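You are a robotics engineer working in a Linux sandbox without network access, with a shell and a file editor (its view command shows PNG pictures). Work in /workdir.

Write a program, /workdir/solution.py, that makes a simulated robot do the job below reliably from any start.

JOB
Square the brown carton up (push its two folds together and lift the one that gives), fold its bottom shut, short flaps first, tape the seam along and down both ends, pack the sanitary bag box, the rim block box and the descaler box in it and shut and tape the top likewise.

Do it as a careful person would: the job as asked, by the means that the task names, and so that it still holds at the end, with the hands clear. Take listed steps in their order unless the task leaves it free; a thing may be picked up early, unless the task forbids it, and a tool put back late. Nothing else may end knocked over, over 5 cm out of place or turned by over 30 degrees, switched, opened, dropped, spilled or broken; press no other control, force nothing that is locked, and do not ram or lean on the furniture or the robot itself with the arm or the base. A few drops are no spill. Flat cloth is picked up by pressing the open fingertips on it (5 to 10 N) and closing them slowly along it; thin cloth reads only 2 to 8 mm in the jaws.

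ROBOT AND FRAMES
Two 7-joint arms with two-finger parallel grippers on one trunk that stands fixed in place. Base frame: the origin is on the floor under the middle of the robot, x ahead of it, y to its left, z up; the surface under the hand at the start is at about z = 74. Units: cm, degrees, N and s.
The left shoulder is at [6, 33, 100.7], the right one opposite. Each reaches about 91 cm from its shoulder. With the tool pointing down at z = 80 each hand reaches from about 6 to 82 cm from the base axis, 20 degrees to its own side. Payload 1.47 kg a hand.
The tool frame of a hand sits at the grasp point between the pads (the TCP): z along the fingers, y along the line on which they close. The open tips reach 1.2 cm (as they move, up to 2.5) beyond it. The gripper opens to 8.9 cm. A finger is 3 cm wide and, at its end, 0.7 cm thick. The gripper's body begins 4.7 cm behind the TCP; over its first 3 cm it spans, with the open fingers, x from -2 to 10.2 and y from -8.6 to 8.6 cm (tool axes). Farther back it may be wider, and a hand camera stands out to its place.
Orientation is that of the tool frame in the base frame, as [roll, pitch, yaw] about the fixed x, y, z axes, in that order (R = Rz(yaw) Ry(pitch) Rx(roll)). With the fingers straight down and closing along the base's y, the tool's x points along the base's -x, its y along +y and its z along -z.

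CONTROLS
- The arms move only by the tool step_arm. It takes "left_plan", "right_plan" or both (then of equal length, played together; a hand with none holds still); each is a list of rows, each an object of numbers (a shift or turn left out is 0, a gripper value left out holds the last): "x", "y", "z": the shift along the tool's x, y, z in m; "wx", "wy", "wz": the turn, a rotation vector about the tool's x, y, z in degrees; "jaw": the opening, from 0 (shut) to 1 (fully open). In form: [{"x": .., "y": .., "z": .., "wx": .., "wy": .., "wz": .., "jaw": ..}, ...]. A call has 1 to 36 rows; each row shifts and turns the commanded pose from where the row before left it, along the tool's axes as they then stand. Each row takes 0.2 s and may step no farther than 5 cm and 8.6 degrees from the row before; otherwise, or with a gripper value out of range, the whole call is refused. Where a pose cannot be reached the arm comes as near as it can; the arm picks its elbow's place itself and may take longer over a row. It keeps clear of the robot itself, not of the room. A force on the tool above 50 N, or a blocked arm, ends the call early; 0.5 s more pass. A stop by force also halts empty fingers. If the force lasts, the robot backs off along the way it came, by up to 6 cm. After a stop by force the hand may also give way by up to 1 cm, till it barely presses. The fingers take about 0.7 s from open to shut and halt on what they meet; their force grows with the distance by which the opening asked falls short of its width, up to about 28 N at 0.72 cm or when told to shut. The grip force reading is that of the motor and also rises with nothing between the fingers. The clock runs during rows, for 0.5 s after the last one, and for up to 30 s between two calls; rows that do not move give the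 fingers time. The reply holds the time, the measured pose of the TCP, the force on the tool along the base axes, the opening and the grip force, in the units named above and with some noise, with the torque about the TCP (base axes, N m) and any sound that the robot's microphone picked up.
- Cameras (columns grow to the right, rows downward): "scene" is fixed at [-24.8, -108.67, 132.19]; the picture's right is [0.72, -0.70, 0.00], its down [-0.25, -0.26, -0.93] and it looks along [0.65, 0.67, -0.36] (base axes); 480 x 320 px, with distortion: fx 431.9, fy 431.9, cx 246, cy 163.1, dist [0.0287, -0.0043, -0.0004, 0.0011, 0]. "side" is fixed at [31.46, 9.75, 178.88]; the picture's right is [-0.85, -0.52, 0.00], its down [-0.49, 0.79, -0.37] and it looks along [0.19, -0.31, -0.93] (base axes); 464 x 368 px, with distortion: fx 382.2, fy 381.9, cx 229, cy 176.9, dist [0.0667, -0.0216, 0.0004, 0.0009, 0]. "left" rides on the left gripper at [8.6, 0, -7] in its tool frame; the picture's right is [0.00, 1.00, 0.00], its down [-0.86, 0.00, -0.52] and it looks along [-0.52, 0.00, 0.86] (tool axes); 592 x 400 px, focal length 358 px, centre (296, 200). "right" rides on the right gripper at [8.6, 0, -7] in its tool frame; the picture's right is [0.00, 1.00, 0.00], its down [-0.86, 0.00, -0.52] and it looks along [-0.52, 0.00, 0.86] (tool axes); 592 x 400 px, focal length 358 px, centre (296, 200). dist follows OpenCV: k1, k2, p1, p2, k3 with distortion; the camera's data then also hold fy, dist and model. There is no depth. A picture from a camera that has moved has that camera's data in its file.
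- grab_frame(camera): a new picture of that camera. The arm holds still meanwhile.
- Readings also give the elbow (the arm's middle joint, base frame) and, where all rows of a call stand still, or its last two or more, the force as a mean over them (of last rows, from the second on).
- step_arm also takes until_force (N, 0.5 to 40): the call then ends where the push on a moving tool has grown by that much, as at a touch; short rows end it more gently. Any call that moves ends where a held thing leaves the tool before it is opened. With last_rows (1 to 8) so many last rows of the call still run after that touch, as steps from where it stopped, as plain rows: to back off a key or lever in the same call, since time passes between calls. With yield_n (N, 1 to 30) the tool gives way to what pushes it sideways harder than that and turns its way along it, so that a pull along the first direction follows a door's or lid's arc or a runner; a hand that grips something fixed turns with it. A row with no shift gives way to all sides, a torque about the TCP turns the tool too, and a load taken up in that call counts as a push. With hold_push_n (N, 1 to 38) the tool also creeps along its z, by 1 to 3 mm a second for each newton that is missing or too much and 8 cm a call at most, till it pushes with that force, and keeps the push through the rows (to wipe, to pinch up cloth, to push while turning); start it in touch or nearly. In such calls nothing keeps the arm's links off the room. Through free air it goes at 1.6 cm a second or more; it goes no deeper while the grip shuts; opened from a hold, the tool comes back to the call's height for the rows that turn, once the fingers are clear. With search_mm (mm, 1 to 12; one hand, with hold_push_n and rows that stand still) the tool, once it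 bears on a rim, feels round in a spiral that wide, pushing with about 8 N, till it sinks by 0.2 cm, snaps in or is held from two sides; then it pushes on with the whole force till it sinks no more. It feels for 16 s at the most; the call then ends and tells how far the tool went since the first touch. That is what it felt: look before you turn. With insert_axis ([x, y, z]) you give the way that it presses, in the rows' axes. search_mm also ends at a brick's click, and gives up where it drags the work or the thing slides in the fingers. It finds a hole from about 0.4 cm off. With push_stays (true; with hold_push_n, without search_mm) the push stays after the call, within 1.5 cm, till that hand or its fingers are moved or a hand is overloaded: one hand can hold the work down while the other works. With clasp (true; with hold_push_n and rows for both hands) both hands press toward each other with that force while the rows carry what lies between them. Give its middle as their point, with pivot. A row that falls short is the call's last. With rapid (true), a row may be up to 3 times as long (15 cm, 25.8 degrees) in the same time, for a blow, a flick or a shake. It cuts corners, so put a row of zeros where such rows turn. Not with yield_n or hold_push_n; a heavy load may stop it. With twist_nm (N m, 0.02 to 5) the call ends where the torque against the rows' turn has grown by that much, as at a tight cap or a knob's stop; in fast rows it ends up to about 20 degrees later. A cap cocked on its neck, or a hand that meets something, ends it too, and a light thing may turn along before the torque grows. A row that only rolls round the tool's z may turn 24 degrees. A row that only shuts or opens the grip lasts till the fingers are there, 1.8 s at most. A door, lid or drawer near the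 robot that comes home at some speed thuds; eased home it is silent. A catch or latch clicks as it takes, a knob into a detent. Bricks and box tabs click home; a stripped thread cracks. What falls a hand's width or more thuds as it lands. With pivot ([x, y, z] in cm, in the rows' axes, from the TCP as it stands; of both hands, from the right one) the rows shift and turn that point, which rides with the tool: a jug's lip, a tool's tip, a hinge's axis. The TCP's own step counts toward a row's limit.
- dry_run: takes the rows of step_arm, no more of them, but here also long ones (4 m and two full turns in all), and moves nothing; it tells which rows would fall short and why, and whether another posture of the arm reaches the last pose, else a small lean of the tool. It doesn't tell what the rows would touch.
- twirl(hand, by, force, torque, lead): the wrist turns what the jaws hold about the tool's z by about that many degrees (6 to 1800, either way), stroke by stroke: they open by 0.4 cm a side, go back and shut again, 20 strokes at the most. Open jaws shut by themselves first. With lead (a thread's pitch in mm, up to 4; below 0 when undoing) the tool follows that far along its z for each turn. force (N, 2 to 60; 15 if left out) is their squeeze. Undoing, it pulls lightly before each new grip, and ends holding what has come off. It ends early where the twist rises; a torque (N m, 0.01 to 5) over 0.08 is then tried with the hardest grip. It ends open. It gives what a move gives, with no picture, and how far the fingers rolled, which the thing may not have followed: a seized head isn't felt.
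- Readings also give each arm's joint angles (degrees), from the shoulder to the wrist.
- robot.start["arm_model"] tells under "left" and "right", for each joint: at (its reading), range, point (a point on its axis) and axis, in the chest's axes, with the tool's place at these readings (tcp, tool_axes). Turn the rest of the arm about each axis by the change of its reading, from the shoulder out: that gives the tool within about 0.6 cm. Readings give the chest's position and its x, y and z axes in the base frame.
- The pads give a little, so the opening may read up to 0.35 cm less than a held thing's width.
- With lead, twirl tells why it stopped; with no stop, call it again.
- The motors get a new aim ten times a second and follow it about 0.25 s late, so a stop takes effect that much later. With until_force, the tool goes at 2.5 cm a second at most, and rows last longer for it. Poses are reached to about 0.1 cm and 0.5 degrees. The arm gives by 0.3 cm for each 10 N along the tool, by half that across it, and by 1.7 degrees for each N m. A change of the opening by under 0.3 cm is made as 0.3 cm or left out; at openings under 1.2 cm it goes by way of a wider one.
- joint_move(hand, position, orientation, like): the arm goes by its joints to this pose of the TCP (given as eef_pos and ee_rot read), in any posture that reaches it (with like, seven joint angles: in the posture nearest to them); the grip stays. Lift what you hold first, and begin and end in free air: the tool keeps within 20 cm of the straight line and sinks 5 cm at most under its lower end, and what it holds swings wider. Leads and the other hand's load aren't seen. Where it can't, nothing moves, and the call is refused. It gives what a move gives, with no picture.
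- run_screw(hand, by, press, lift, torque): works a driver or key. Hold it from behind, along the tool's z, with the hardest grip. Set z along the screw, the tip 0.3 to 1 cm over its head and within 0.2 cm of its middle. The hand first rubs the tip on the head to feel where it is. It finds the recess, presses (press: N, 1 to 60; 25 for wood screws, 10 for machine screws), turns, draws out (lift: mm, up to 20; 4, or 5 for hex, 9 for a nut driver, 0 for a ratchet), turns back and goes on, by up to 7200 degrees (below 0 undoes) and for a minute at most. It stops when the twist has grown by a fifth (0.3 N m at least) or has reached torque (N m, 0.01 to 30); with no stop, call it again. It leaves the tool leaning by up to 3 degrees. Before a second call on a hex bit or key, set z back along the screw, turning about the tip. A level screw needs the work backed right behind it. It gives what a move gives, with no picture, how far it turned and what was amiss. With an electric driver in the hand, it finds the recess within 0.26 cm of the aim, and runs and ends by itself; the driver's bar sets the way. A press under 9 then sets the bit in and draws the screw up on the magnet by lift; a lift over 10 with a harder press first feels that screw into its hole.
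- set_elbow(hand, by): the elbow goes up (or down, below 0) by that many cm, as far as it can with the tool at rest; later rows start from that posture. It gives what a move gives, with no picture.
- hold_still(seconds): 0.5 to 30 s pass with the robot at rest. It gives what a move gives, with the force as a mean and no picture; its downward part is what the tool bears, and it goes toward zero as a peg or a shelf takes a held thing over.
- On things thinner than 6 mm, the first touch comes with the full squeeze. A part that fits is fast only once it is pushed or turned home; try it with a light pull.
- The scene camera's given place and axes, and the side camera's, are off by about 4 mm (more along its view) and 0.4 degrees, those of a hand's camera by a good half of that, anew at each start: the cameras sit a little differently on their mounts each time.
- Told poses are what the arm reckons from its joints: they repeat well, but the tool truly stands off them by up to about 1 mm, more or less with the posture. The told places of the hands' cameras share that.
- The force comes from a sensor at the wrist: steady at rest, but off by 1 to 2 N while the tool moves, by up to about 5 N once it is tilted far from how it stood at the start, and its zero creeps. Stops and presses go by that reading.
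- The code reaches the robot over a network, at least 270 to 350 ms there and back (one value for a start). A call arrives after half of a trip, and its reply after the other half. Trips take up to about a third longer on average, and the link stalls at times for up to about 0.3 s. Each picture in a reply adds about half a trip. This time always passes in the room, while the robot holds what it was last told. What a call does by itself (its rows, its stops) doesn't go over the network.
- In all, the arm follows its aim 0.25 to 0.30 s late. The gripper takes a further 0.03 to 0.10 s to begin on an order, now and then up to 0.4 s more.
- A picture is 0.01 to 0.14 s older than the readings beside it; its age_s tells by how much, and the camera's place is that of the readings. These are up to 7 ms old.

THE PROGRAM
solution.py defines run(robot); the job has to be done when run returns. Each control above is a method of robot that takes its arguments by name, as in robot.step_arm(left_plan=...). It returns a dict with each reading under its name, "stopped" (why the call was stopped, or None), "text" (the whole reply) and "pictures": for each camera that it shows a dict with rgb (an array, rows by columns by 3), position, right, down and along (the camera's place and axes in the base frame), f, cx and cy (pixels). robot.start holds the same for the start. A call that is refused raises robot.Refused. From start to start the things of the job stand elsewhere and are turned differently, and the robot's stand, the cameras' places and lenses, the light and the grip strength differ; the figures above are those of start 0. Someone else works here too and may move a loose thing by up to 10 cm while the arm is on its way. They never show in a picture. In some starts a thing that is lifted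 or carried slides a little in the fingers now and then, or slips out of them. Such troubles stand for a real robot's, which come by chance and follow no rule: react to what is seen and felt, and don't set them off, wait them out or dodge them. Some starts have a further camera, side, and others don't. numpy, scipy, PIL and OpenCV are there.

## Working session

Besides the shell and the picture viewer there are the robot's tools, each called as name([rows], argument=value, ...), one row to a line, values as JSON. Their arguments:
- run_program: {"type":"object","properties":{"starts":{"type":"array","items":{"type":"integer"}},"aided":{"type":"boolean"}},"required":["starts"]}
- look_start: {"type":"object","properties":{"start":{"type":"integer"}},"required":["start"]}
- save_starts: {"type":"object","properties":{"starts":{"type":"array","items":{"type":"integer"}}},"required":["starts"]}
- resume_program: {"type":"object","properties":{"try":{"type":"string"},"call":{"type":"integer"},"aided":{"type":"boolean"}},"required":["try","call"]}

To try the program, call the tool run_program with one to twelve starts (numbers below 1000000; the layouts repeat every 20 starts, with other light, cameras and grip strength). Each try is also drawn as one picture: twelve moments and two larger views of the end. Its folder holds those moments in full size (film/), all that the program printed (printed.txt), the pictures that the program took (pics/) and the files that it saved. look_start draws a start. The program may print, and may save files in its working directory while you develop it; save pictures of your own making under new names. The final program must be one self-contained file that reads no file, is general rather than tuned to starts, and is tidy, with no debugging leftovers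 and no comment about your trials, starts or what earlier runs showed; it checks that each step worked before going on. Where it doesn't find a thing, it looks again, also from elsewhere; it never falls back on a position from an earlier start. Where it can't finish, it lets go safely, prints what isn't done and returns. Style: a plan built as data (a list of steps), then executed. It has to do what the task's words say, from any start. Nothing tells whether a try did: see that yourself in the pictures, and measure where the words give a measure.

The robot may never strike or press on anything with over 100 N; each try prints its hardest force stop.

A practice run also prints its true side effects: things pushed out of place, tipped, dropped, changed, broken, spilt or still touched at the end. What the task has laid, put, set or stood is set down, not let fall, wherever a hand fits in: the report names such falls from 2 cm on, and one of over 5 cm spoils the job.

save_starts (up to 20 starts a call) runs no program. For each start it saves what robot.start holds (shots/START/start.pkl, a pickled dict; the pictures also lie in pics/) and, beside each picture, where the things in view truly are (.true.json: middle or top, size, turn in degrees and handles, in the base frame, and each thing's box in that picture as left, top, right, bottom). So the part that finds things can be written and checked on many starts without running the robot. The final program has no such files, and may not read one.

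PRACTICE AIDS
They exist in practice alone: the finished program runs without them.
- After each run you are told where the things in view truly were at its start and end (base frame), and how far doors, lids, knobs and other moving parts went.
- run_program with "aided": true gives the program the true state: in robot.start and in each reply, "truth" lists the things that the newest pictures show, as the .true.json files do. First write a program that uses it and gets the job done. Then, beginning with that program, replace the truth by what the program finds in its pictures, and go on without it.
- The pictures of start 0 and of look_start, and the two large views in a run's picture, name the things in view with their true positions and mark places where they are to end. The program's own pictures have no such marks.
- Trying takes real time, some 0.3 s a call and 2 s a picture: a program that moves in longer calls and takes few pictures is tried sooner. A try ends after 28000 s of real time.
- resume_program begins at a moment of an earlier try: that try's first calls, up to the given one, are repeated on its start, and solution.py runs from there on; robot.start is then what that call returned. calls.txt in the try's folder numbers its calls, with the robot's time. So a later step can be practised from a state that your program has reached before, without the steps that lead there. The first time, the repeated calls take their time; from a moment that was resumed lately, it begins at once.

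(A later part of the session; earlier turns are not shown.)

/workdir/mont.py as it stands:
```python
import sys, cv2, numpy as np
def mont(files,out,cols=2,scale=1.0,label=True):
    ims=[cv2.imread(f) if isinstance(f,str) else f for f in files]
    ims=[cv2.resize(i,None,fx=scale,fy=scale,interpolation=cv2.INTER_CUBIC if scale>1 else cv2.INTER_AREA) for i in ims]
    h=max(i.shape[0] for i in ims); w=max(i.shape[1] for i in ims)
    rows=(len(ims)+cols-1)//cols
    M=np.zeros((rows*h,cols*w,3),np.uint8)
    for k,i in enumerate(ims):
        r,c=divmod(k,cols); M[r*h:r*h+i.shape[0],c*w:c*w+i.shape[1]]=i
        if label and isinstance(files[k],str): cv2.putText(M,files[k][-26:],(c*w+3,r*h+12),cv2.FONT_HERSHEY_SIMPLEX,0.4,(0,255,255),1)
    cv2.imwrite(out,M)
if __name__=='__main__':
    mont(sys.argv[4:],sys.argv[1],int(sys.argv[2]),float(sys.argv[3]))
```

```bash
cd /workdir && cat dev.py lg.py ks.py ka.sh kv.sh
```

```text
import pickle, traceback, time
np.set_printoptions(precision=1, suppress=True, linewidth=170)
ARM_MODEL={'left': {'at': [38.24, -15.62, -1.5, 117.59, -0.4, 78.04, -143.08], 'range': [[-175.0, 175.0], [-116.0, 118.0], [-175.0, 175.0], [-3.0, 181.0], [-175.0, 175.0], [-95.0, 178.0], [-175.0, 175.0]], 'point': [[6.0, 33.0, 0.0], [6.0, 33.0, 0.0], [-0.2, 37.88, 28.22], [3.86, 34.86, 29.63], [31.98, 13.83, 30.11], [31.98, 13.83, 30.11], [38.05, 9.27, 20.4]], 'axis': [[0.0, 0.0, -1.0], [0.619, 0.7854, 0.0], [0.2115, -0.1667, -0.9631], [0.599, 0.8007, -0.0071], [-0.7825, 0.5871, 0.2075], [0.6001, 0.7999, -0.0002], [0.0004, 0.0, 1.0]], 'slides': [False, False, False, False, False, False, False], 'tcp': [38.05, 9.27, 5.42], 'tool_axes': [[-1.0, -0.0008, 0.0004], [-0.0008, 1.0, 0.0], [-0.0004, 0.0, -1.0]]}, 'right': {'at': [81.67, -28.91, -46.37, 114.3, -20.56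, 86.78, -139.69], 'range': [[-175.0, 175.0], [-116.0, 118.0], [-175.0, 175.0], [-3.0, 181.0], [-175.0, 175.0], [-95.0, 178.0], [-175.0, 175.0]], 'point': [[6.0, -33.0, 0.0], [6.0, -33.0, 0.0], [3.95, -47.02, 25.65], [8.17, -44.43, 27.4], [36.31, -24.11, 32.72], [36.31, -24.11, 32.72], [42.11, -19.2, 23.02]], 'axis': [[0.0, 0.0, 1.0], [-0.9895, 0.1448, 0.0], [-0.07, -0.4784, 0.8754], [-0.591, 0.7268, 0.3499], [0.7612, 0.6461, -0.0562], [-0.6471, 0.7624, -0.0008], [0.0005, -0.0006, -1.0]], 'slides': [False, False, False, False, False, False, False], 'tcp': [42.11, -19.21, 8.04], 'tool_axes': [[-1.0, -0.0003, -0.0005], [-0.0003, 1.0, -0.0006], [0.0005, -0.0006, -1.0]]}}
import builtins
def print(*a):
    t=' '.join(map(str,a)); open('dev.txt','a').write(t+'\n')
    if not t.startswith((' ','#','cal','drag')): builtins.print(t[:200])
class Spy:
    """robot wrapper that keeps the truth"""
    def __init__(s,robot):
        s.r=robot; s.T={}; s.start=dict(robot.start); s.start.setdefault('arm_model',ARM_MODEL); s.start.setdefault('pictures',{}); s.Refused=robot.Refused; s.keep(robot.start); s.n=0
    def keep(s,r):
        for t in r.get('truth') or []: s.T[t['name'].replace('brown carton ','')]=t
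        if r.get('stopped') and 'left the tool' not in r['stopped']: print('   STOP',r['stopped'][:150])
        return r
    def __getattr__(s,k):
        f=getattr(s.r,k)
        def g(**kw):
            s.n+=1; r=s.keep(f(**kw))
            pickle.dump((s.n,k,kw,{a:b for a,b in r.items() if a not in ('pictures','truth')}),open('log.pkl','ab')); return r
        return g
class Dev(Job):
    def __init__(s,robot):
        s.spy=Spy(robot); Job.__init__(s,s.spy); s.f0=np.zeros(3); s.k=0
    def save(s):
        f=lambda v:('@',type(v).__name__,v.__dict__) if isinstance(v,(Solid,Carton)) else {k:f(x) for k,x in v.items()} if isinstance(v,dict) else v
        pickle.dump(dict(job=f({k:v for k,v in s.__dict__.items() if k not in('arms','eyes','spy')}),eyes=(s.eyes.error,s.eyes.grey),arms=(s.arms.aim,s.arms.laden),T=s.spy.T),open(f'state{s.spy.n}.pkl','wb'))
    def load(s,run,n):
        def f(v):
            if isinstance(v,tuple) and len(v)==3 and isinstance(v[0],str) and v[0]=='@':
                o=object.__new__(globals()[v[1]]); o.__dict__.update(v[2])
                if 'red' in getattr(o,'shape',()): o.shape=GUN
                return o
            return {k:f(x) for k,x in v.items()} if isinstance(v,dict) else v
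        d=STATE; s.__dict__.update(f(d['job'])); s.eyes.error,s.eyes.grey=d['eyes']; s.arms.aim,s.arms.laden=d['arms']; s.spy.T={**d['T'],**s.spy.T}; s.spy.n=n+1
    def begin(s,what): print(f"## {what} call {s.spy.n} t={s.arms.reply['clock']:.0f}")
    def failed(s): s.note('trouble'); s.q(); s.spy.grab_frame(camera='side' if 'side' in s.spy.start['pictures'] else 'scene')
    def true(s):
        T=s.spy.T; k=vec(*T['back wall']['centre']); f=vec(*T['brown carton']['centre']); a=-vec(*T['back wall']['axis'])
        e=vec(*T['back wall']['pivot'])-k; e=unit(e-a*(a@e))
        return (f+k)/2,bearing(e)%360,a[2],T['left wall']['now']
    def flaps(s):
        T=s.spy.T
        return ' '.join(e[0]+':'+','.join(str(int(T[f'{w} {e} flap']['now'])) if f'{w} {e} flap' in T else '?' for w in ('front','right','back','left')) for e in ('bottom','top'))
    def state(s):
        try: m,y,az,th=s.true(); return f"C{m} e{y:.0f} az{az:.1f} th{th:.0f} {s.flaps()}"
        except KeyError: return ''
    def note(s,tag):
        A=s.arms
        print(f"  {tag} {A.reply['clock']:.0f} L{A.force('left').round().astype(int)} R{A.force('right').round().astype(int)} w{A.opening('left'):.1f},{A.opening('right'):.1f}",s.state(),A.sounds[7:60])
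    def q(s): print('   q',s.arms.joints('left').round().astype(int),s.arms.joints('right').round().astype(int))
    def dump(s,tag,views,thing):
        s.k+=1
        pickle.dump(dict(views=[dict(rgb=v.rgb,place=v.place,frame=v.frame,known=np.packbits(v.known)) for v in views],grey=s.eyes.grey,T=s.spy.T),open(f'd{s.k:02d}_{tag}.pkl','wb'))
        ims=[]
        for v in views:
            im=v.rgb[...,::-1].copy(); im[v.known==0]//=2
            for bodies in thing.bodies().values():
                cv2.drawContours(im,cv2.findContours(v.outline(bodies),cv2.RETR_LIST,cv2.CHAIN_APPROX_NONE)[0],-1,(0,255,0),1)
            ims.append(im)
        cv2.imwrite(f'o{s.k:02d}_{tag}.jpg',np.hstack(ims))
    def saw(s,views=None,all=False):
        b=s.box; s.dump(b.stance,views or s.eyes.views,b)
        try: m,y,az,th=s.true(); err=f'err{(b.middle-m)[:2].round(2)} {wrap(b.yaw-y,180):.1f}'
        except KeyError: err=''
        print(f"  saw{s.k} {b.stance} a{b.agreement:.2f} {err}",(f'th{b.angle:.0f} {b.flaps.round().astype(int)}' if b.stance!='flat' else ''),'|',s.state())
        if all:
            for n,g in (*s.goods.items(),('red tape gun',s.gun)): s.saw_thing(n,g)
    def saw_thing(s,n,g):
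        t=s.spy.T.get(n)
        print(f"  {n[:8]} {g.middle} {g.yaw:.0f} a{g.agreement:.2f}",f"err{(g.middle-t['centre']).round(2)} {wrap(g.yaw-t['yaw'],180):.1f}" if t else '')
    def roller(s,key,off=''):
        A=s.arms; box=s.box; p,R,_=A.pose('right'); g=s.gun_grasp; x=p+R@g[1].T@(ROLLER-g[0])-box.rim(0,0,0); B=np.array([box.e,box.near,UP]); f=A.force('right')-s.f0
        try: m,y,az,th=s.true(); d=f'box{(B@(m-box.middle))[:2]} {wrap(y-box.yaw,180):.0f}'
        except KeyError: d=''
        t=s.spy.T.get('red tape gun'); ga=''
        if t:
            c=vec(*t['centre']); u=unit(c-vec(*t['handles'][0])); ga=f"gun{np.degrees(np.arcsin(u@box.near)):.0f}"
        print('  ',key,off[:2],'at',B@x,'F',B@f,'Ty',round(R[:,1]@A.reply['right_ft_torque'],2),'L',A.force('left')[2],d,ga,A.sounds[7:50])
    def inhand(s,g,g0=GUN_GRASP,name='red tape gun'):
        h=s.eyes.held; t=s.spy.T.get(name)
        pitch=lambda g: np.degrees(np.arctan2(abs(g[1][0,2]),-g[1][2,2]))
        print(f'  inhand a{h.agreement:.2f}',(f'{g[0].round(2)} {pitch(g):.1f} nominal {g0[0].round(2)} {pitch(g0):.1f}' if g else None),f"err{(h.frame.T@(h.middle-t['centre'])).round(2)}" if t else '', (h.frame.T@(h.point(vec(-9.3,-1.75,0))-t['handles'][0])).round(2) if t and 'handles' in t else '')
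import pickle,sys,numpy as np
def log(run):
    f=open(f'runs/{run}/log.pkl','rb'); L=[]
    while True:
        try: L.append(pickle.load(f))
        except EOFError: return L
if __name__=='__main__':
    a,b=(int(sys.argv[2]),int(sys.argv[3])) if len(sys.argv)>2 else (0,9999)
    I=lambda v:' '.join(f'{x:4.0f}' for x in v)
    for n,k,kw,r in log(sys.argv[1]):
        if a<=n<=b and k!='grab_frame': print(n,k[:6],max([len(v) for v in kw.values() if isinstance(v,list)]+[0]),'|',I(r['left_joint angles']),'e',I(r['left_elbow']),'|',I(r['right_joint angles']),'e',I(r['right_elbow']),(r['stopped'] or '')[:40])
"""offline kinematic run of the whole plan"""
import warnings; warnings.simplefilter('ignore')
import sys,pickle,re as _re
from lay import load
src=''.join(open(f).read() for f in ('core.py','things.py','vis.py','steps.py'))
exec('\n'.join(l for l in src.split('\n') if not l.endswith('#D')))
np.set_printoptions(precision=1,suppress=True,linewidth=190)
import os; exec(os.environ.get('SET',''))
GUNS={0:(55.7,-52.6,-8),2:(45.6,-47.3,1),4:(46,-52.2,8),6:(50.4,-57.9,1),7:(50,-52.2,-7),8:(55.5,-47.9,1),9:(52.2,-60,-5),10:(55.2,-57.7,1),11:(45.6,-55.4,-7),12:(50.7,-42.2,1),16:(55,-61.8,20),1:(50.7,-53.5,-4),3:(46.8,-52.1,6),5:(51.1,-49.4,-5),17:(45.5,-52.9,0),19:(48,-51.3,3)}
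def segdist(a,b,c,d):
    P=np.linspace(a,b,9); Q=np.linspace(c,d,9); return np.linalg.norm(P[:,None]-Q[None],axis=2).min()
class Fake:
    Refused=KeyError
    def __init__(s,k):
        s.start=st=pickle.load(open(f'shots/{k}/start.pkl','rb'))
        s.C={h:Chain(st['arm_model'][h],vec(*st['chest position']),np.array(st['chest axes'])) for h in HANDS}
        s.q={h:vec(*st[h+'_joint angles']) for h in HANDS}; s.cmd={h:s.C[h].forward(s.q[h])[:2] for h in HANDS}; s.t=0; s.reset(); s.trace=[]
    def reset(s): s.m=dict(miss=np.zeros(2),lim=np.full(2,999.),j=[0,0],j3=np.zeros(2),arms=99,ez=np.full(2,999.),base=np.full(2,99.),reach=np.zeros(2),close=np.full(2,99.),ey=np.zeros(2),ex=np.full(2,99.))
    def links(s,h):
        p,R,P,D=s.C[h].forward(s.q[h]); return [(P[0],P[3]),(P[3],P[5]),(P[6],p-5*R[:,2]),(P[5],P[6]),(p+R@vec(9.3,0,-7.5),p-7.5*R[:,2])],P
    def meas(s,miss):
        m=s.m; Ls=[]
        for i,h in enumerate(HANDS):
            q=s.q[h]; c=s.C[h]; mar=np.minimum(q-c.low,c.high-q); m['miss'][i]=max(m['miss'][i],miss.get(h,0))
            if mar.min()<m['lim'][i]: m['lim'][i]=mar.min(); m['j'][i]=int(mar.argmin())+1
            L,P=s.links(h); Ls.append(L); m['ez'][i]=min(m['ez'][i],P[3][2]); m['ey'][i]=max(m['ey'][i],abs(P[3][1])); m['ex'][i]=min(m['ex'][i],P[3][0]); d=np.linalg.norm(P[5]-P[0]); m['reach'][i]=max(m['reach'][i],d); m['close'][i]=min(m['close'][i],d)
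            m['j3'][i]=max(m['j3'][i],abs(q[2]))
            p,R,_,D=c.forward(q); B=[(p-25.5*R[:,2],4.8),(P[5]+5*D[5],5),(P[5]-5*D[5],5),(p+R@vec(9.3,0,-7.5),2.8),(p,3),(p-8*R[:,2]+3*R[:,1],4.5),(p-8*R[:,2]-3*R[:,1],4.5),(P[3],7)]
            sh=min(np.hypot(max(0,66-b[0]),max(0,137.5-b[2]))-r for b,r in B); m['shelf']=min(m.get('shelf',99),sh); s.sh=min(getattr(s,'sh',99),sh)
            lf=min([np.hypot(max(0,(57.5-0.146*b[1]+(min(b[2],100.5)-74)*0.51-b[0])*0.89),max(0,b[2]-100.5,-40-b[1],b[1]-10))-r for b,r in B]); m['leaf']=min(m.get('leaf',99),lf); s.lf=min(getattr(s,'lf',99),lf)
            m['base'][i]=min(m['base'][i],*[segdist(*l,vec(6,y,74),vec(6,y,100.7)) for l in L[2:] for y in (33,-33)])
        m['up']=min(m.get('up',99),*[segdist(*a,*b) for i in (0,1) for a in Ls[i][2:] for b in Ls[1-i][:1]])
        m['arms']=min(m['arms'],*[segdist(*a,*b) for a in Ls[0] for b in Ls[1]])
    def reply(s):
        r={'chest position':s.start['chest position'],'chest axes':s.start['chest axes'],'text':'','stopped':None,'clock':s.t}
        for h in HANDS:
            p,R,P,_=s.C[h].forward(s.q[h]); r.update({h+'_eef_pos':p,h+'_ee_rot':Rotation.from_matrix(R).as_euler('xyz',degrees=True),h+'_joint angles':s.q[h],h+'_contact_force':np.zeros(3),h+'_gripper_width':2,h+'_grasp_force':9,h+'_elbow':P[3]})
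        return r
    def hold_still(s,seconds): s.t+=seconds; return s.reply()
    def step_arm(s,left_plan=None,right_plan=None,until_force=None):
        s.sh=s.lf=99; plans={h:p for h,p in zip(HANDS,(left_plan,right_plan)) if p}
        for i in range(len(next(iter(plans.values())))):
            miss={}
            for h,rows in plans.items():
                row=rows[i]; p,R=s.cmd[h]; d=vec(*[row.get(a,0) for a in 'xyz'])*100; w=np.radians([row.get(a,0) for a in ('wx','wy','wz')])
                assert np.linalg.norm(d)<5.001 and np.degrees(np.linalg.norm(w))<8.601
                s.cmd[h]=(p+R@d,R@cv2.Rodrigues(w)[0]); s.q[h],miss[h]=s.C[h].follow(s.cmd[h],s.q[h])
            s.t+=0.2
            if i%2: s.meas(miss)
        s.meas(miss); s.t+=1
        if V>1: print('     ',f"a{s.m['arms']:.0f} m{s.m['miss'].max():.1f} sh{s.sh:.1f} lf{s.lf:.1f}",s.q['left'].round().astype(int),s.q['right'].round().astype(int),len(rows),sys._getframe(2).f_code.co_name,sys._getframe(3).f_code.co_name)
        return s.reply()
    def joint_move(s,hand,position,orientation,like):
        s.sh=s.lf=99; c=s.C[hand]; g=(vec(*position),Rotation.from_euler('xyz',orientation,degrees=True).as_matrix()); q0=s.q[hand]; q1,miss=c.follow(g,vec(*like)); p0=s.cmd[hand][0]; dev=sink=0
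        for k in np.linspace(0,1,13)[1:]:
            s.q[hand]=q0+k*(q1-q0); p=c.forward(s.q[hand])[0]; dev=max(dev,np.linalg.norm(np.linspace(p0,g[0],30)-p,axis=1).min()); sink=max(sink,min(p0[2],g[0][2])-p[2]); s.meas({hand:miss})
        s.cmd[hand]=g; s.t+=3; s.m['dev']=max(s.m.get('dev',0),dev); s.m['sink']=max(s.m.get('sink',0),sink)
        if V>1: print('      swing',hand,q1.round().astype(int),f'dev{dev:.0f} sink{sink:.0f} sh{s.sh:.1f} lf{s.lf:.1f}')
        return s.reply()
    def set_elbow(s,hand,by):
        c=s.C[hand]; z0=c.forward(s.q[hand])[2][3][2]
        for _ in range(80):
            p,R,P,D=c.forward(s.q[hand]); J=np.vstack([np.cross(D,p-P).T,20*D.T]); n=np.linalg.svd(J)[2][-1]*3
            best=max((c.follow(s.cmd[hand],np.clip(s.q[hand]+k*n,c.low,c.high))[0] for k in (-1,1)),key=lambda q:np.sign(by)*c.forward(q)[2][3][2])
            z=c.forward(best)[2][3][2]
            if np.sign(by)*(z-P[3][2])<0.005 or abs(z-z0)>abs(by): break
            s.q[hand]=best; s.meas({})
        s.t+=2
        if V>1: print('      elbow',hand,s.q[hand].round().astype(int))
        return s.reply()
def check(c,t): pass
Roller.bear=lambda *a:None
Roller.cut=lambda s,*k:s.move(*k[:2])
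View=None
def runk(k):
    global spot_good,spot_gun,spot_carton,taped
    T=load(k)
    if not all(n in T for n in ('brown carton','brown carton back wall',*GOODS)): print(k,'skip',list(T)); return
    R=Fake(k); job=Job(R); E=job.eyes
    m=(vec(*T['brown carton']['centre'])+vec(*T['brown carton back wall']['centre']))/2; flat=flat_carton(m[0],m[1],T['brown carton']['yaw'])
    goods={n:Solid.box(GOODS[n][0],GOODS[n][1],at_height(T[n]['centre'],0),T[n]['yaw']) for n in GOODS}
    g=GUNS.get(k,(m[0]+5,m[1]-32,0)); gun=Solid(GUN,vec(g[0],g[1],76.9),turn(UP,g[2]))
    Solid.refit=Carton.refit=lambda s,*a:s; E.look=lambda h:type('V',(),{'colour':lambda s,p:vec(0,0)})(); E.calibrate=lambda h,v,t:v; E.in_hand=lambda h,t,g:g; taped=lambda *a:1
    spot_good=lambda v,n,floor=0:goods[n] if not floor else goods[n].placed(at_height(job.box.rim(GOODS[n][3],0,0),3),turn(UP,330)); spot_gun=lambda v:gun; spot_carton=lambda v,e,s:e or flat
    out=[]; pass; where={}
    def pk(job,name,along):
        job.arms.travel(left=inside(job.box,along,23,jaw=1)); job.goods[name]=goods[name].placed(at_height(job.box.rim(along if along==GOODS[name][2] else 2*along,0,0),3),turn(UP,330)); return True
    globals()['packed']=pk
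    for st in PLAN:
        R.reset()
        if V>1: print(st.name)
        try: st.action(job,*st.arguments); bad=''
        except Trouble as t: bad=str(t)
        m=R.m; out.append(m)
        flag=bad or m.get('shelf',99)<2 or (k==14 and m.get('leaf',99)<1) or m['lim'].min()<3 or m['arms']<8 or m.get('up',99)<16 or m['base'].min()<15 or m['miss'].max()>.3 or m['ez'].min()<108 or m['close'].min()<15 or m.get('dev',0)>17 or m.get('sink',0)>5.5
        if V or flag: print(f"{k:2d} {st.name[:26]:26s} miss{m['miss']} lim{m['lim'].round()}J{m['j']} j3{m['j3'].round()} arms{m['arms']:.0f} up{m.get('up',99):.0f} base{m['base'].round()} ez{m['ez'].round()} ey{m['ey'].round()} reach{m['reach'].round()} close{m['close'].round()} dev{m.get('dev',0):.0f},{m.get('sink',0):.0f} sh{m.get('shelf',99):.1f} lf{m.get('leaf',99):.1f} {bad}")
        if bad: break
    print(k,'spot',job.spot,'t',round(R.t))
if __name__=='__main__':
    V=int(sys.argv[1])
    for k in map(int,sys.argv[2:]): runk(k)
cd /workdir; (python3 ks.py 0 0 1 2 3 4 5 6 7 8 9 > /tmp/ka.txt &  python3 ks.py 0 10 11 12 13 14 15 16 17 18 > /tmp/kb.txt; wait); cat /tmp/ka.txt /tmp/kb.txt | sed 's/j3\[[^]]*\] //; s/ey\[[^]]*\] //; s/  */ /g; s/\.\]/]/g; s/\. / /g' | cut -c1-190
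SET="$1" python3 ks.py 1 ${2:-14} | grep -E "fold the|tape the|turn|spread|take|square|descaler" | sed 's/j3\[[^]]*\] //; s/ey\[[^]]*\] //; s/ez\[[^]]*\] //; s/reach\[[^]]*\] //;s/miss\[0. 0.\] //; s/dev[^ ]* //; s/  */ /g; s/\.\]/]/g; s/\. / /g' | cut -c4-170
```

```bash
cd /workdir && ls runs | tail -12; grep -n -E "STOP|Could|refused" runs/061_start29/dev.txt runs/061_start36/dev.txt runs/061_start12/dev.txt runs/061_start17/dev.txt | cut -c1-220; echo; grep -n -E "STOP|Could|refused|^##" runs/061_start15/dev.txt | cut -c1-170 | head -60
```

```text
057_start2
058_start14
058_start3
058_start9
059_start14
060_start9
061_start12
061_start13
061_start15
061_start17
061_start29
061_start36
runs/061_start29/dev.txt:93:Could not pack the sanitary bag box: a move was stopped: stopped in row 8 (left hand): the held thing left the tool; the commanded pose is now the measured one.
runs/061_start29/dev.txt:102:Could not pack the sanitary bag box: a move was stopped: stopped in row 8 (left hand): the held thing left the tool; the commanded pose is now the measured one.
runs/061_start29/dev.txt:112:   STOP stopped in row 3 (left hand): the force on the tool changed by as much as was asked; the commanded pose now lies on the row's line, as far along as th
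runs/061_start29/dev.txt:134:Could not pack the descaler box: the fingers missed the descaler box.
runs/061_start36/dev.txt:94:   STOP stopped in row 3 (left hand): the force on the tool changed by as much as was asked; the commanded pose now lies on the row's line, as far along as th
runs/061_start36/dev.txt:106:   STOP stopped in row 3 (left hand): the force on the tool changed by as much as was asked; the commanded pose now lies on the row's line, as far along as th

1:## find the things call 1 t=1
2:   STOP stopped (left hand): the arm was blocked (forearm on something outside); the commanded pose is now the measured one
10:## make room at the folds call 16 t=28
13:   STOP stopped (left hand): the arm was blocked (forearm on something outside); the commanded pose is now the measured one
15:## push the folds together and lift the one that gives call 27 t=51
19:   STOP stopped (left hand): the arm was blocked (forearm on something outside); the commanded pose is now the measured one
21:## stand the carton up call 41 t=94
24:   STOP stopped (left hand): the arm was blocked (forearm on something outside); the commanded pose is now the measured one
26:## square the carton call 54 t=126
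29:   STOP stopped (left hand): the arm was blocked (forearm on something outside); the commanded pose is now the measured one
31:## fold the short bottom flaps in call 68 t=160
33:   STOP stopped (left hand): the arm was blocked (forearm on something outside); the commanded pose is now the measured one
35:## fold the long bottom flaps shut call 77 t=191
44:## take the tape gun for the bottom call 101 t=252
47:## tape the bottom seam call 114 t=277
71:## put the tape gun back after the bottom call 138 t=328
75:## check the bottom seam call 147 t=347
76:   STOP stopped (left hand): the arm was blocked (forearm on something outside); the commanded pose is now the measured one
86:## turn the carton over call 157 t=362
92:   STOP stopped (left hand): the arm was blocked (forearm on something outside); the commanded pose is now the measured one
94:## spread the long flaps call 174 t=404
97:   STOP stopped (left hand): the arm was blocked (forearm on something outside); the commanded pose is now the measured one
99:Could not spread the long flaps: the long flaps are still in the way.
102:## let go call 184 t=428
103:   STOP stopped in row 3 (left hand): the arm was blocked (forearm on something outside); the commanded pose is now the measured one
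104:Could not let go: a move was stopped: stopped in row 3 (left hand): the arm was blocked (forearm on something outside); the commanded pose is now the measured one.
107:## let go call 188 t=435
108:## see the carton call 191 t=440
109:   STOP stopped (left hand): the arm was blocked (forearm on something outside); the commanded pose is now the measured one
111:## spread the long flaps call 196 t=445
114:   STOP stopped (left hand): the arm was blocked (forearm on something outside); the commanded pose is now the measured one
116:Could not spread the long flaps: the long flaps are still in the way.
119:## let go call 206 t=470
120:   STOP stopped in row 3 (left hand): the arm was blocked (forearm on something outside); the commanded pose is now the measured one
121:Could not let go: a move was stopped: stopped in row 3 (left hand): the arm was blocked (forearm on something outside); the commanded pose is now the measured one.
124:## let go call 210 t=477
125:## see the carton call 213 t=482
126:   STOP stopped (left hand): the arm was blocked; the commanded pose is now the measured one
128:## spread the long flaps call 218 t=488
131:   STOP stopped (left hand): the arm was blocked (forearm on something outside); the commanded pose is now the measured one
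133:Could not spread the long flaps: the long flaps are still in the way.
136:## let go call 228 t=512
137:   STOP stopped in row 3 (left hand): the arm was blocked (forearm on something outside); the commanded pose is now the measured one
138:Could not let go: a move was stopped: stopped in row 3 (left hand): the arm was blocked (forearm on something outside); the commanded pose is now the measured one.
141:## let go call 232 t=519
```

```bash
cd /workdir && for s in 12 13 15 17 29 36; do echo $s; grep -A8 "## turn the carton" runs/061_start$s/dev.txt | grep -E "clasped|spin|saw" | cut -c1-150; done; for s in 3 14; do echo $s; grep -A8 "## turn the carton" runs/058_start$s/dev.txt | grep -E "clasped|spin|saw" | cut -c1-150; done
```

```text
12
  clasped 373 L[ 3 10  0] R[ -2 -10   0] w7.3,7.2 C[ 43.5 -18.4  87.7] e240 az-1.0 th88 b:90,90,90,90 t:1,0,0,0 
  spin 382 L[ 2 10 -3] R[ -3 -10   1] w7.3,7.3 C[ 44.8 -20.1  88.7] e260 az-0.1 th88 b:90,90,90,90 t:1,0,0,0 
  spin 387 L[ 4  9 -1] R[-3 -9 -1] w7.3,7.2 C[ 44.3 -20.   81.5] e260 az1.0 th88 b:90,90,90,90 t:1,0,0,0 
  saw11 upright a0.97 err[0.1 0.3] -0.0 th88 [-1  2  2 -4] | C[ 44.  -20.   79.2] e239 az1.0 th88 b:90,89,90,89 t:1,0,0,0
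13
  clasped 363 L[ 3 12  2] R[ -3 -13   0] w7.3,7.3 C[ 43.8 -20.1  87.7] e241 az-1.0 th88 b:90,90,90,90 t:1,0,1,0 
  spin 370 L[ 2  8 -2] R[ -1 -10   0] w7.3,7.4 C[ 44.2 -21.   88.4] e260 az-0.0 th88 b:90,90,90,90 t:1,0,1,0 
  spin 376 L[3 9 1] R[ -3 -10  -1] w7.3,7.2 C[ 44.5 -21.   80.8] e260 az1.0 th88 b:90,90,90,90 t:1,0,1,0 
  saw11 upright a0.98 err[0.1 0.1] -0.8 th91 [1 3 2 0] | C[ 44.  -21.2  79.2] e240 az1.0 th88 b:90,89,90,89 t:1,0,1,0
15
  clasped 372 L[ 4 12  2] R[ -3 -12   0] w7.2,7.1 C[ 43.2 -19.4  87.7] e241 az-1.0 th88 b:90,90,90,90 t:1,0,0,0 
  spin 381 L[ 3 12  2] R[ -2 -10   2] w7.3,7.3 C[ 44.7 -20.5  87. ] e261 az-0.0 th88 b:90,90,90,90 t:1,0,0,0 
  spin 387 L[ 2 10  6] R[ 0 -8  3] w7.3,7.3 C[ 41.8 -20.2  82.8] e263 az-0.0 th88 b:90,90,90,89 t:1,2,0,3 
  saw11 upright a0.97 err[ 3.2 -1.5] -0.3 th91 [ 6  7 -2 13] | C[ 41.8 -19.4  82.8] e241 az-0.0 th88 b:90,89,90,89 t:1,1,0,1
17
  clasped 366 L[ 3 12  2] R[ -3 -13   0] w7.2,7.2 C[ 43.3 -19.8  87.7] e239 az-1.0 th88 b:90,90,90,90 t:1,0,1,0 
  spin 375 L[ 1 10 -3] R[ -2 -10   1] w7.2,7.2 C[ 43.4 -20.3  86.4] e259 az-0.2 th88 b:90,90,90,90 t:1,0,0,0 
  spin 381 L[ 1 10  2] R[ -3 -10   2] w7.2,7.1 C[ 42.7 -20.1  82.2] e259 az0.9 th88 b:90,90,90,89 t:1,0,0,0 
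  saw11 upright a0.97 err[-0. -0.] 0.1 th89 [1 3 2 1] | C[ 43.2 -20.2  79.2] e240 az1.0 th88 b:90,89,90,89 t:1,0,0,0
29
  clasped 380 L[ 3 13  0] R[ -4 -13   0] w7.3,7.2 C[ 43.5 -19.9  87.7] e240 az-1.0 th88 b:90,90,90,90 t:1,0,0,0 
  spin 389 L[ 2 11 -3] R[-3 -9  4] w7.2,7.3 C[ 44.8 -20.6  88.6] e260 az-0.1 th88 b:90,90,90,90 t:1,0,0,0 
  spin 396 L[ 4 12  0] R[ -4 -10   0] w7.2,7.2 C[ 44.  -20.3  80.8] e260 az1.0 th88 b:90,89,90,89 t:1,0,0,0 
  saw11 upright a0.98 err[-0.1  0.1] -0.8 th90 [2 3 2 1] | C[ 44.  -20.6  79.2] e241 az1.0 th88 b:90,89,90,89 t:1,0,0,0
36
  clasped 370 L[ 4 10  0] R[ -3 -11   0] w7.2,7.2 C[ 43.5 -19.5  87.7] e241 az-1.0 th88 b:90,90,90,90 t:1,0,0,0 
  spin 380 L[ 5 10 -3] R[ -3 -10   2] w7.2,7.3 C[ 45.2 -20.6  87.6] e260 az-0.0 th88 b:90,90,90,90 t:1,0,0,0 
  spin 384 L[ 6  9 -2] R[-4 -9  0] w7.2,7.2 C[ 45.1 -20.5  81.9] e260 az1.0 th88 b:90,90,90,90 t:1,0,0,0 
  saw11 upright a0.98 err[0.1 0. ] -0.6 th91 [ 0  3  4 -2] | C[ 44.5 -20.9  79.2] e239 az1.0 th88 b:90,89,90,89 t:1,0,0,0
3
  clasped 359 L[ 4 14  1] R[ -3 -14  -2] w7.2,7.2 C[ 43.2 -19.4  87.7] e240 az-1.0 th88 b:90,90,90,90 t:1,0,0,0 
  spin 368 L[ 2 10 -4] R[ -2 -10   2] w7.3,7.2 C[ 44.5 -20.4  86.2] e260 az-0.1 th88 b:90,90,90,90 t:1,0,0,0 
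  spin 373 L[ 1 11  3] R[ -3 -10   5] w7.2,7.2 C[ 42.6 -20.1  82.8] e259 az0.9 th88 b:90,90,90,89 t:1,0,0,0 
  saw10 upright a0.97 err[0.1 0.1] 0.1 th90 [0 3 1 1] | C[ 42.7 -19.9  79.2] e239 az1.0 th88 b:90,89,90,89 t:1,0,0,0
14
  clasped 428 L[ 3 10  1] R[ -3 -10   0] w7.2,7.2 C[ 40.9 -19.4  87.7] e240 az-1.0 th88 b:90,90,90,90 t:1,0,0,0 
  spin 438 L[ 2 13  0] R[ -2 -11   2] w7.2,7.2 C[ 42.5 -20.5  87.6] e258 az-0.0 th88 b:90,90,90,90 t:1,0,0,0 
  spin 442 L[ 2 12  0] R[ -2 -11   0] w7.2,7.1 C[ 42.5 -20.5  81.7] e259 az1.0 th88 b:90,90,90,90 t:1,0,0,0 
  saw12 upright a0.96 err[0.  0.4] -0.7 th89 [ 2  1  2 -1] | C[ 42.2 -21.   79.2] e239 az1.0 th88 b:90,89,90,89 t:1,0,0,0
```

```bash
cd /workdir && ls runs/061_start15/state*; sed -n 86,94p runs/061_start15/dev.txt | cut -c1-200; python3 lg.py 061_start15 157 172; sed -n 86,140p runs/061_start29/dev.txt | cut -c1-200; cat last.sh pv.sh
```

```text
runs/061_start15/state101.pkl
runs/061_start15/state114.pkl
runs/061_start15/state138.pkl
runs/061_start15/state147.pkl
runs/061_start15/state157.pkl
runs/061_start15/state16.pkl
runs/061_start15/state174.pkl
runs/061_start15/state191.pkl
runs/061_start15/state196.pkl
runs/061_start15/state213.pkl
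runs/061_start15/state218.pkl
runs/061_start15/state235.pkl
runs/061_start15/state27.pkl
runs/061_start15/state41.pkl
runs/061_start15/state54.pkl
runs/061_start15/state68.pkl
runs/061_start15/state77.pkl
## turn the carton over call 157 t=362
  clasped 372 L[ 4 12  2] R[ -3 -12   0] w7.2,7.1 C[ 43.2 -19.4  87.7] e241 az-1.0 th88 b:90,90,90,90 t:1,0,0,0 
  spin 381 L[ 3 12  2] R[ -2 -10   2] w7.3,7.3 C[ 44.7 -20.5  87. ] e261 az-0.0 th88 b:90,90,90,90 t:1,0,0,0 
   q [ 16  32   5 121 103  80 -65] [-68  28  26 135  60  90 -67]
  spin 387 L[ 2 10  6] R[ 0 -8  3] w7.3,7.3 C[ 41.8 -20.2  82.8] e263 az-0.0 th88 b:90,90,90,89 t:1,2,0,3 
   q [  25   28    2  118   86   58 -141] [ -69   18   36  139   50   67 -150]
   STOP stopped (left hand): the arm was blocked (forearm on something outside); the commanded pose is now the measured one
  saw11 upright a0.97 err[ 3.2 -1.5] -0.3 th91 [ 6  7 -2 13] | C[ 41.8 -19.4  82.8] e241 az-0.0 th88 b:90,89,90,89 t:1,1,0,1
## spread the long flaps call 174 t=404
158 step_a 18 |   26   22   -1   87   36   77   75 e   20   26  126 |  -63  -48   20  151   48   92   63 e   -1  -15  124 
159 step_a 6 |   29   28    2   97   40   61   68 e   22   24  124 |  -58  -40   34  164   62   70   55 e    0  -18  126 
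160 step_a 4 |   29   28    2   97   40   61   69 e   22   24  124 |  -57  -42   36  164   65   70   57 e   -0  -18  126 
161 step_a 10 |   25   17    6  119   68   49   60 e   18   27  127 |  -64   -4   33  142   52   73   40 e   10  -34  130 
162 step_a 18 |   17   23    7  129  111   68  -39 e   21   27  126 |  -68   16   26  144   68   85  -42 e   13  -44  128 stopped in row 13 (right hand): the held
163 step_a 6 |   16   32    5  121  103   80  -65 e   25   27  123 |  -68   28   26  135   60   90  -67 e   15  -49  124 
164 step_a 18 |   16   35    4  116   97   82  -76 e   26   27  122 |  -67   31   28  130   55   91  -79 e   16  -50  124 stopped in row 4 (left hand): the held t
165 step_a 15 |   25   28    2  118   86   58 -141 e   23   25  124 |  -69   18   36  139   50   67 -150 e   13  -44  127 
166 step_a 10 |   28   42   -4   91   62   71 -129 e   27   22  119 |  -69  -11   37  162   75   64 -151 e    8  -30  130 
167 step_a 9 |   28   44   -3   90   62   70 -131 e   27   22  118 |  -69   -6   37  162   75   61 -155 e    9  -33  130 stopped in row 6 (right hand): the held 
168 step_a 5 |   27   44   -3   90   61   71 -131 e   28   22  118 |  -70   -5   36  162   73   61 -154 e   10  -34  130 
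169 step_a 7 |   24   30   -4   84   55   84 -115 e   24   26  124 |  -72  -38   22  154   59   96 -129 e    3  -19  127 
170 joint_ 7 |   35  -22    0  123   15   47   14 e    1   37  130 |  -72  -38   22  154   59   96 -130 e    3  -19  127 stopped (left hand): the arm was blocked
171 joint_ 7 |   35  -22    0  123   15   47   14 e    1   37  130 |  -45  -30   -2  121   44   89  -38 e   -1  -26  129 
172 step_a 1 |   35  -22    0  124   15   46   15 e    1   37  130 |  -45  -30   -2  121   44   89  -38 e   -1  -26  129 
## spread the long flaps call 175 t=416
   q [  66   17   -9   92   -4   61 -150] [-31   1  40 107   7  81  37]
  spread 428 L[4 0 5] R[-4  1  4] w0.0,0.0 C[ 44.  -20.5  79.2] e241 az1.0 th88 b:90,89,90,89 t:-49,0,-46,0 
  saw12 upright a0.97 err[-0.1  0.1] -0.5 th90 [-23   3 -26   1] | C[ 44.  -20.5  79.2] e241 az1.0 th88 b:90,89,90,89 t:-25,0,-24,0
## pack the sanitary bag box call 184 t=443
  sanitary [59.9  4.9 75.4] 159 a0.99 err[-0.1 -0.   0. ] -0.4
  grip 11.2 5.42
Could not pack the sanitary bag box: a move was stopped: stopped in row 8 (left hand): the held thing left the tool; the commanded pose is now the measured one.
  trouble 466 L[0 0 0] R[-1  0  0] w5.1,8.9 C[ 44.  -20.5  79.2] e241 az1.0 th88 b:90,89,90,89 t:-25,0,-24,0 thud
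   q [28 14 -1 98 -2 54  8] [-49 -30   1 121  45  90 -38]
## let go call 196 t=466
## see the carton call 199 t=471
  saw13 upright a0.97 err[-0.1  0.1] -0.5 th90 [-23   3 -25   1] | C[ 44.  -20.5  79.2] e241 az1.0 th88 b:90,89,90,89 t:-25,0,-24,0
## pack the sanitary bag box call 204 t=476
  sanitary [60.   4.8 75.4] 158 a0.98 err[-0.  0.  0.] -0.5
  grip 11.5 5.42
Could not pack the sanitary bag box: a move was stopped: stopped in row 8 (left hand): the held thing left the tool; the commanded pose is now the measured one.
  trouble 500 L[0 0 0] R[-1  0  0] w5.0,8.9 C[ 44.  -20.5  79.2] e241 az1.0 th88 b:90,89,90,89 t:-25,0,-24,0 thud
   q [27 15  1 98 -2 53  7] [-46 -30  -1 121  44  89 -38]
## let go call 218 t=500
## see the carton call 221 t=505
  saw14 upright a0.97 err[-0.1  0.1] -0.5 th89 [-23   3 -26   1] | C[ 44.  -20.5  79.2] e241 az1.0 th88 b:90,89,90,89 t:-25,0,-24,0
## pack the sanitary bag box call 226 t=510
  sanitary [60.2  4.6 75.4] 158 a0.99 err[-0.1 -0.1  0. ] 0.1
  grip 11.3 5.42
  inhand a0.98 [ 0.4 -0.   1.9] 13.9 nominal [ 0.6 -0.   1.7] 14.0 err[ 0.1  0.1 -0.2] 
   STOP stopped in row 3 (left hand): the force on the tool changed by as much as was asked; the commanded pose now lies on the row's line, as far along as th
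  down 545 L[0 0 0] R[-1  0  0] w5.4,8.9 C[ 44.  -20.5  79.2] e241 az1.0 th88 b:90,89,90,89 t:-25,0,-24,0 
  sanitary [ 44.9 -18.7  76.1] 150 a0.96 err[-0.  -0.   0.1] -0.6
  in box [-1.9  0. ] 0
## push the sanitary bag box aside call 247 t=551
  pushed 559 L[0 0 0] R[-1  0  1] w0.0,8.9 C[ 44.  -20.5  79.2] e241 az1.0 th88 b:90,89,90,89 t:-25,0,-24,0 
  sanitary [ 48.  -13.4  76.1] 150 a0.99 err[0. 0. 0.] -0.0
  in box [-8.1 -0.1] -1
## pack the rim block box call 253 t=564
  rim bloc [34.2  7.3 76. ] 123 a0.97 err[-0.1  0.1  0. ] 0.3
  grip 19.9 5.19
  inhand a0.97 [ 0.6 -0.   1.4] 14.7 nominal [ 0.6 -0.   1.4] 14.0 err[0.2 0.1 0. ] 
  down 598 L[0 0 2] R[-1  0  1] w5.2,8.9 C[ 44.  -20.5  79.2] e241 az1.0 th88 b:90,89,90,89 t:-25,0,-24,0 
  rim bloc [ 42.5 -22.1  76.7] 150 a0.98 err[-0.1  0.2  0.1] -0.6
  in box [2.2 0.4] 0
## push the rim block box aside call 272 t=604
  pushed 613 L[0 0 0] R[-1  0  1] w0.0,8.9 C[ 44.  -20.5  79.2] e241 az1.0 th88 b:90,89,90,89 t:-25,0,-24,0 
  rim bloc [ 39.5 -27.2  76.7] 152 a0.88 err[-0.2  0.   0. ] -0.4
  in box [8.1 0.5] 1
## pack the descaler box call 278 t=618
  descaler [48.5  3.7 76.3] 83 a0.97 err[-0.   0.1  0. ] -0.7
  grip 0.1 4.17
Could not pack the descaler box: the fingers missed the descaler box.
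  trouble 638 L[0 0 0] R[-1  0  1] w4.2,8.9 C[ 44.  -20.5  79.2] e241 az1.0 th88 b:90,89,90,89 t:-25,0,-24,0 
   q [ 28  22   3 123  23  30 -86] [-45 -30  -2 121  44  89 -37]
## let go call 289 t=638
## see the carton call 292 t=646
  saw15 upright a0.89 err[-0.2  0.2] -0.6 th90 [-22   3 -26   1] | C[ 44.  -20.5  79.2] e241 az1.0 th88 b:90,89,90,89 t:-25,0,-24,0
## pack the descaler box call 297 t=652
ls -d /workdir/runs/* | tail -${1:-1}
# pv.sh cols scale N : montage of the last N pictures of the last run
rm -f /workdir/v/a.png; D=$(sh /workdir/last.sh); python3 /workdir/mont.py /workdir/v/a.png $1 $2 $(ls $D/pics/*.png | grep -v '/000_' | tail -n ${3:-6})
```

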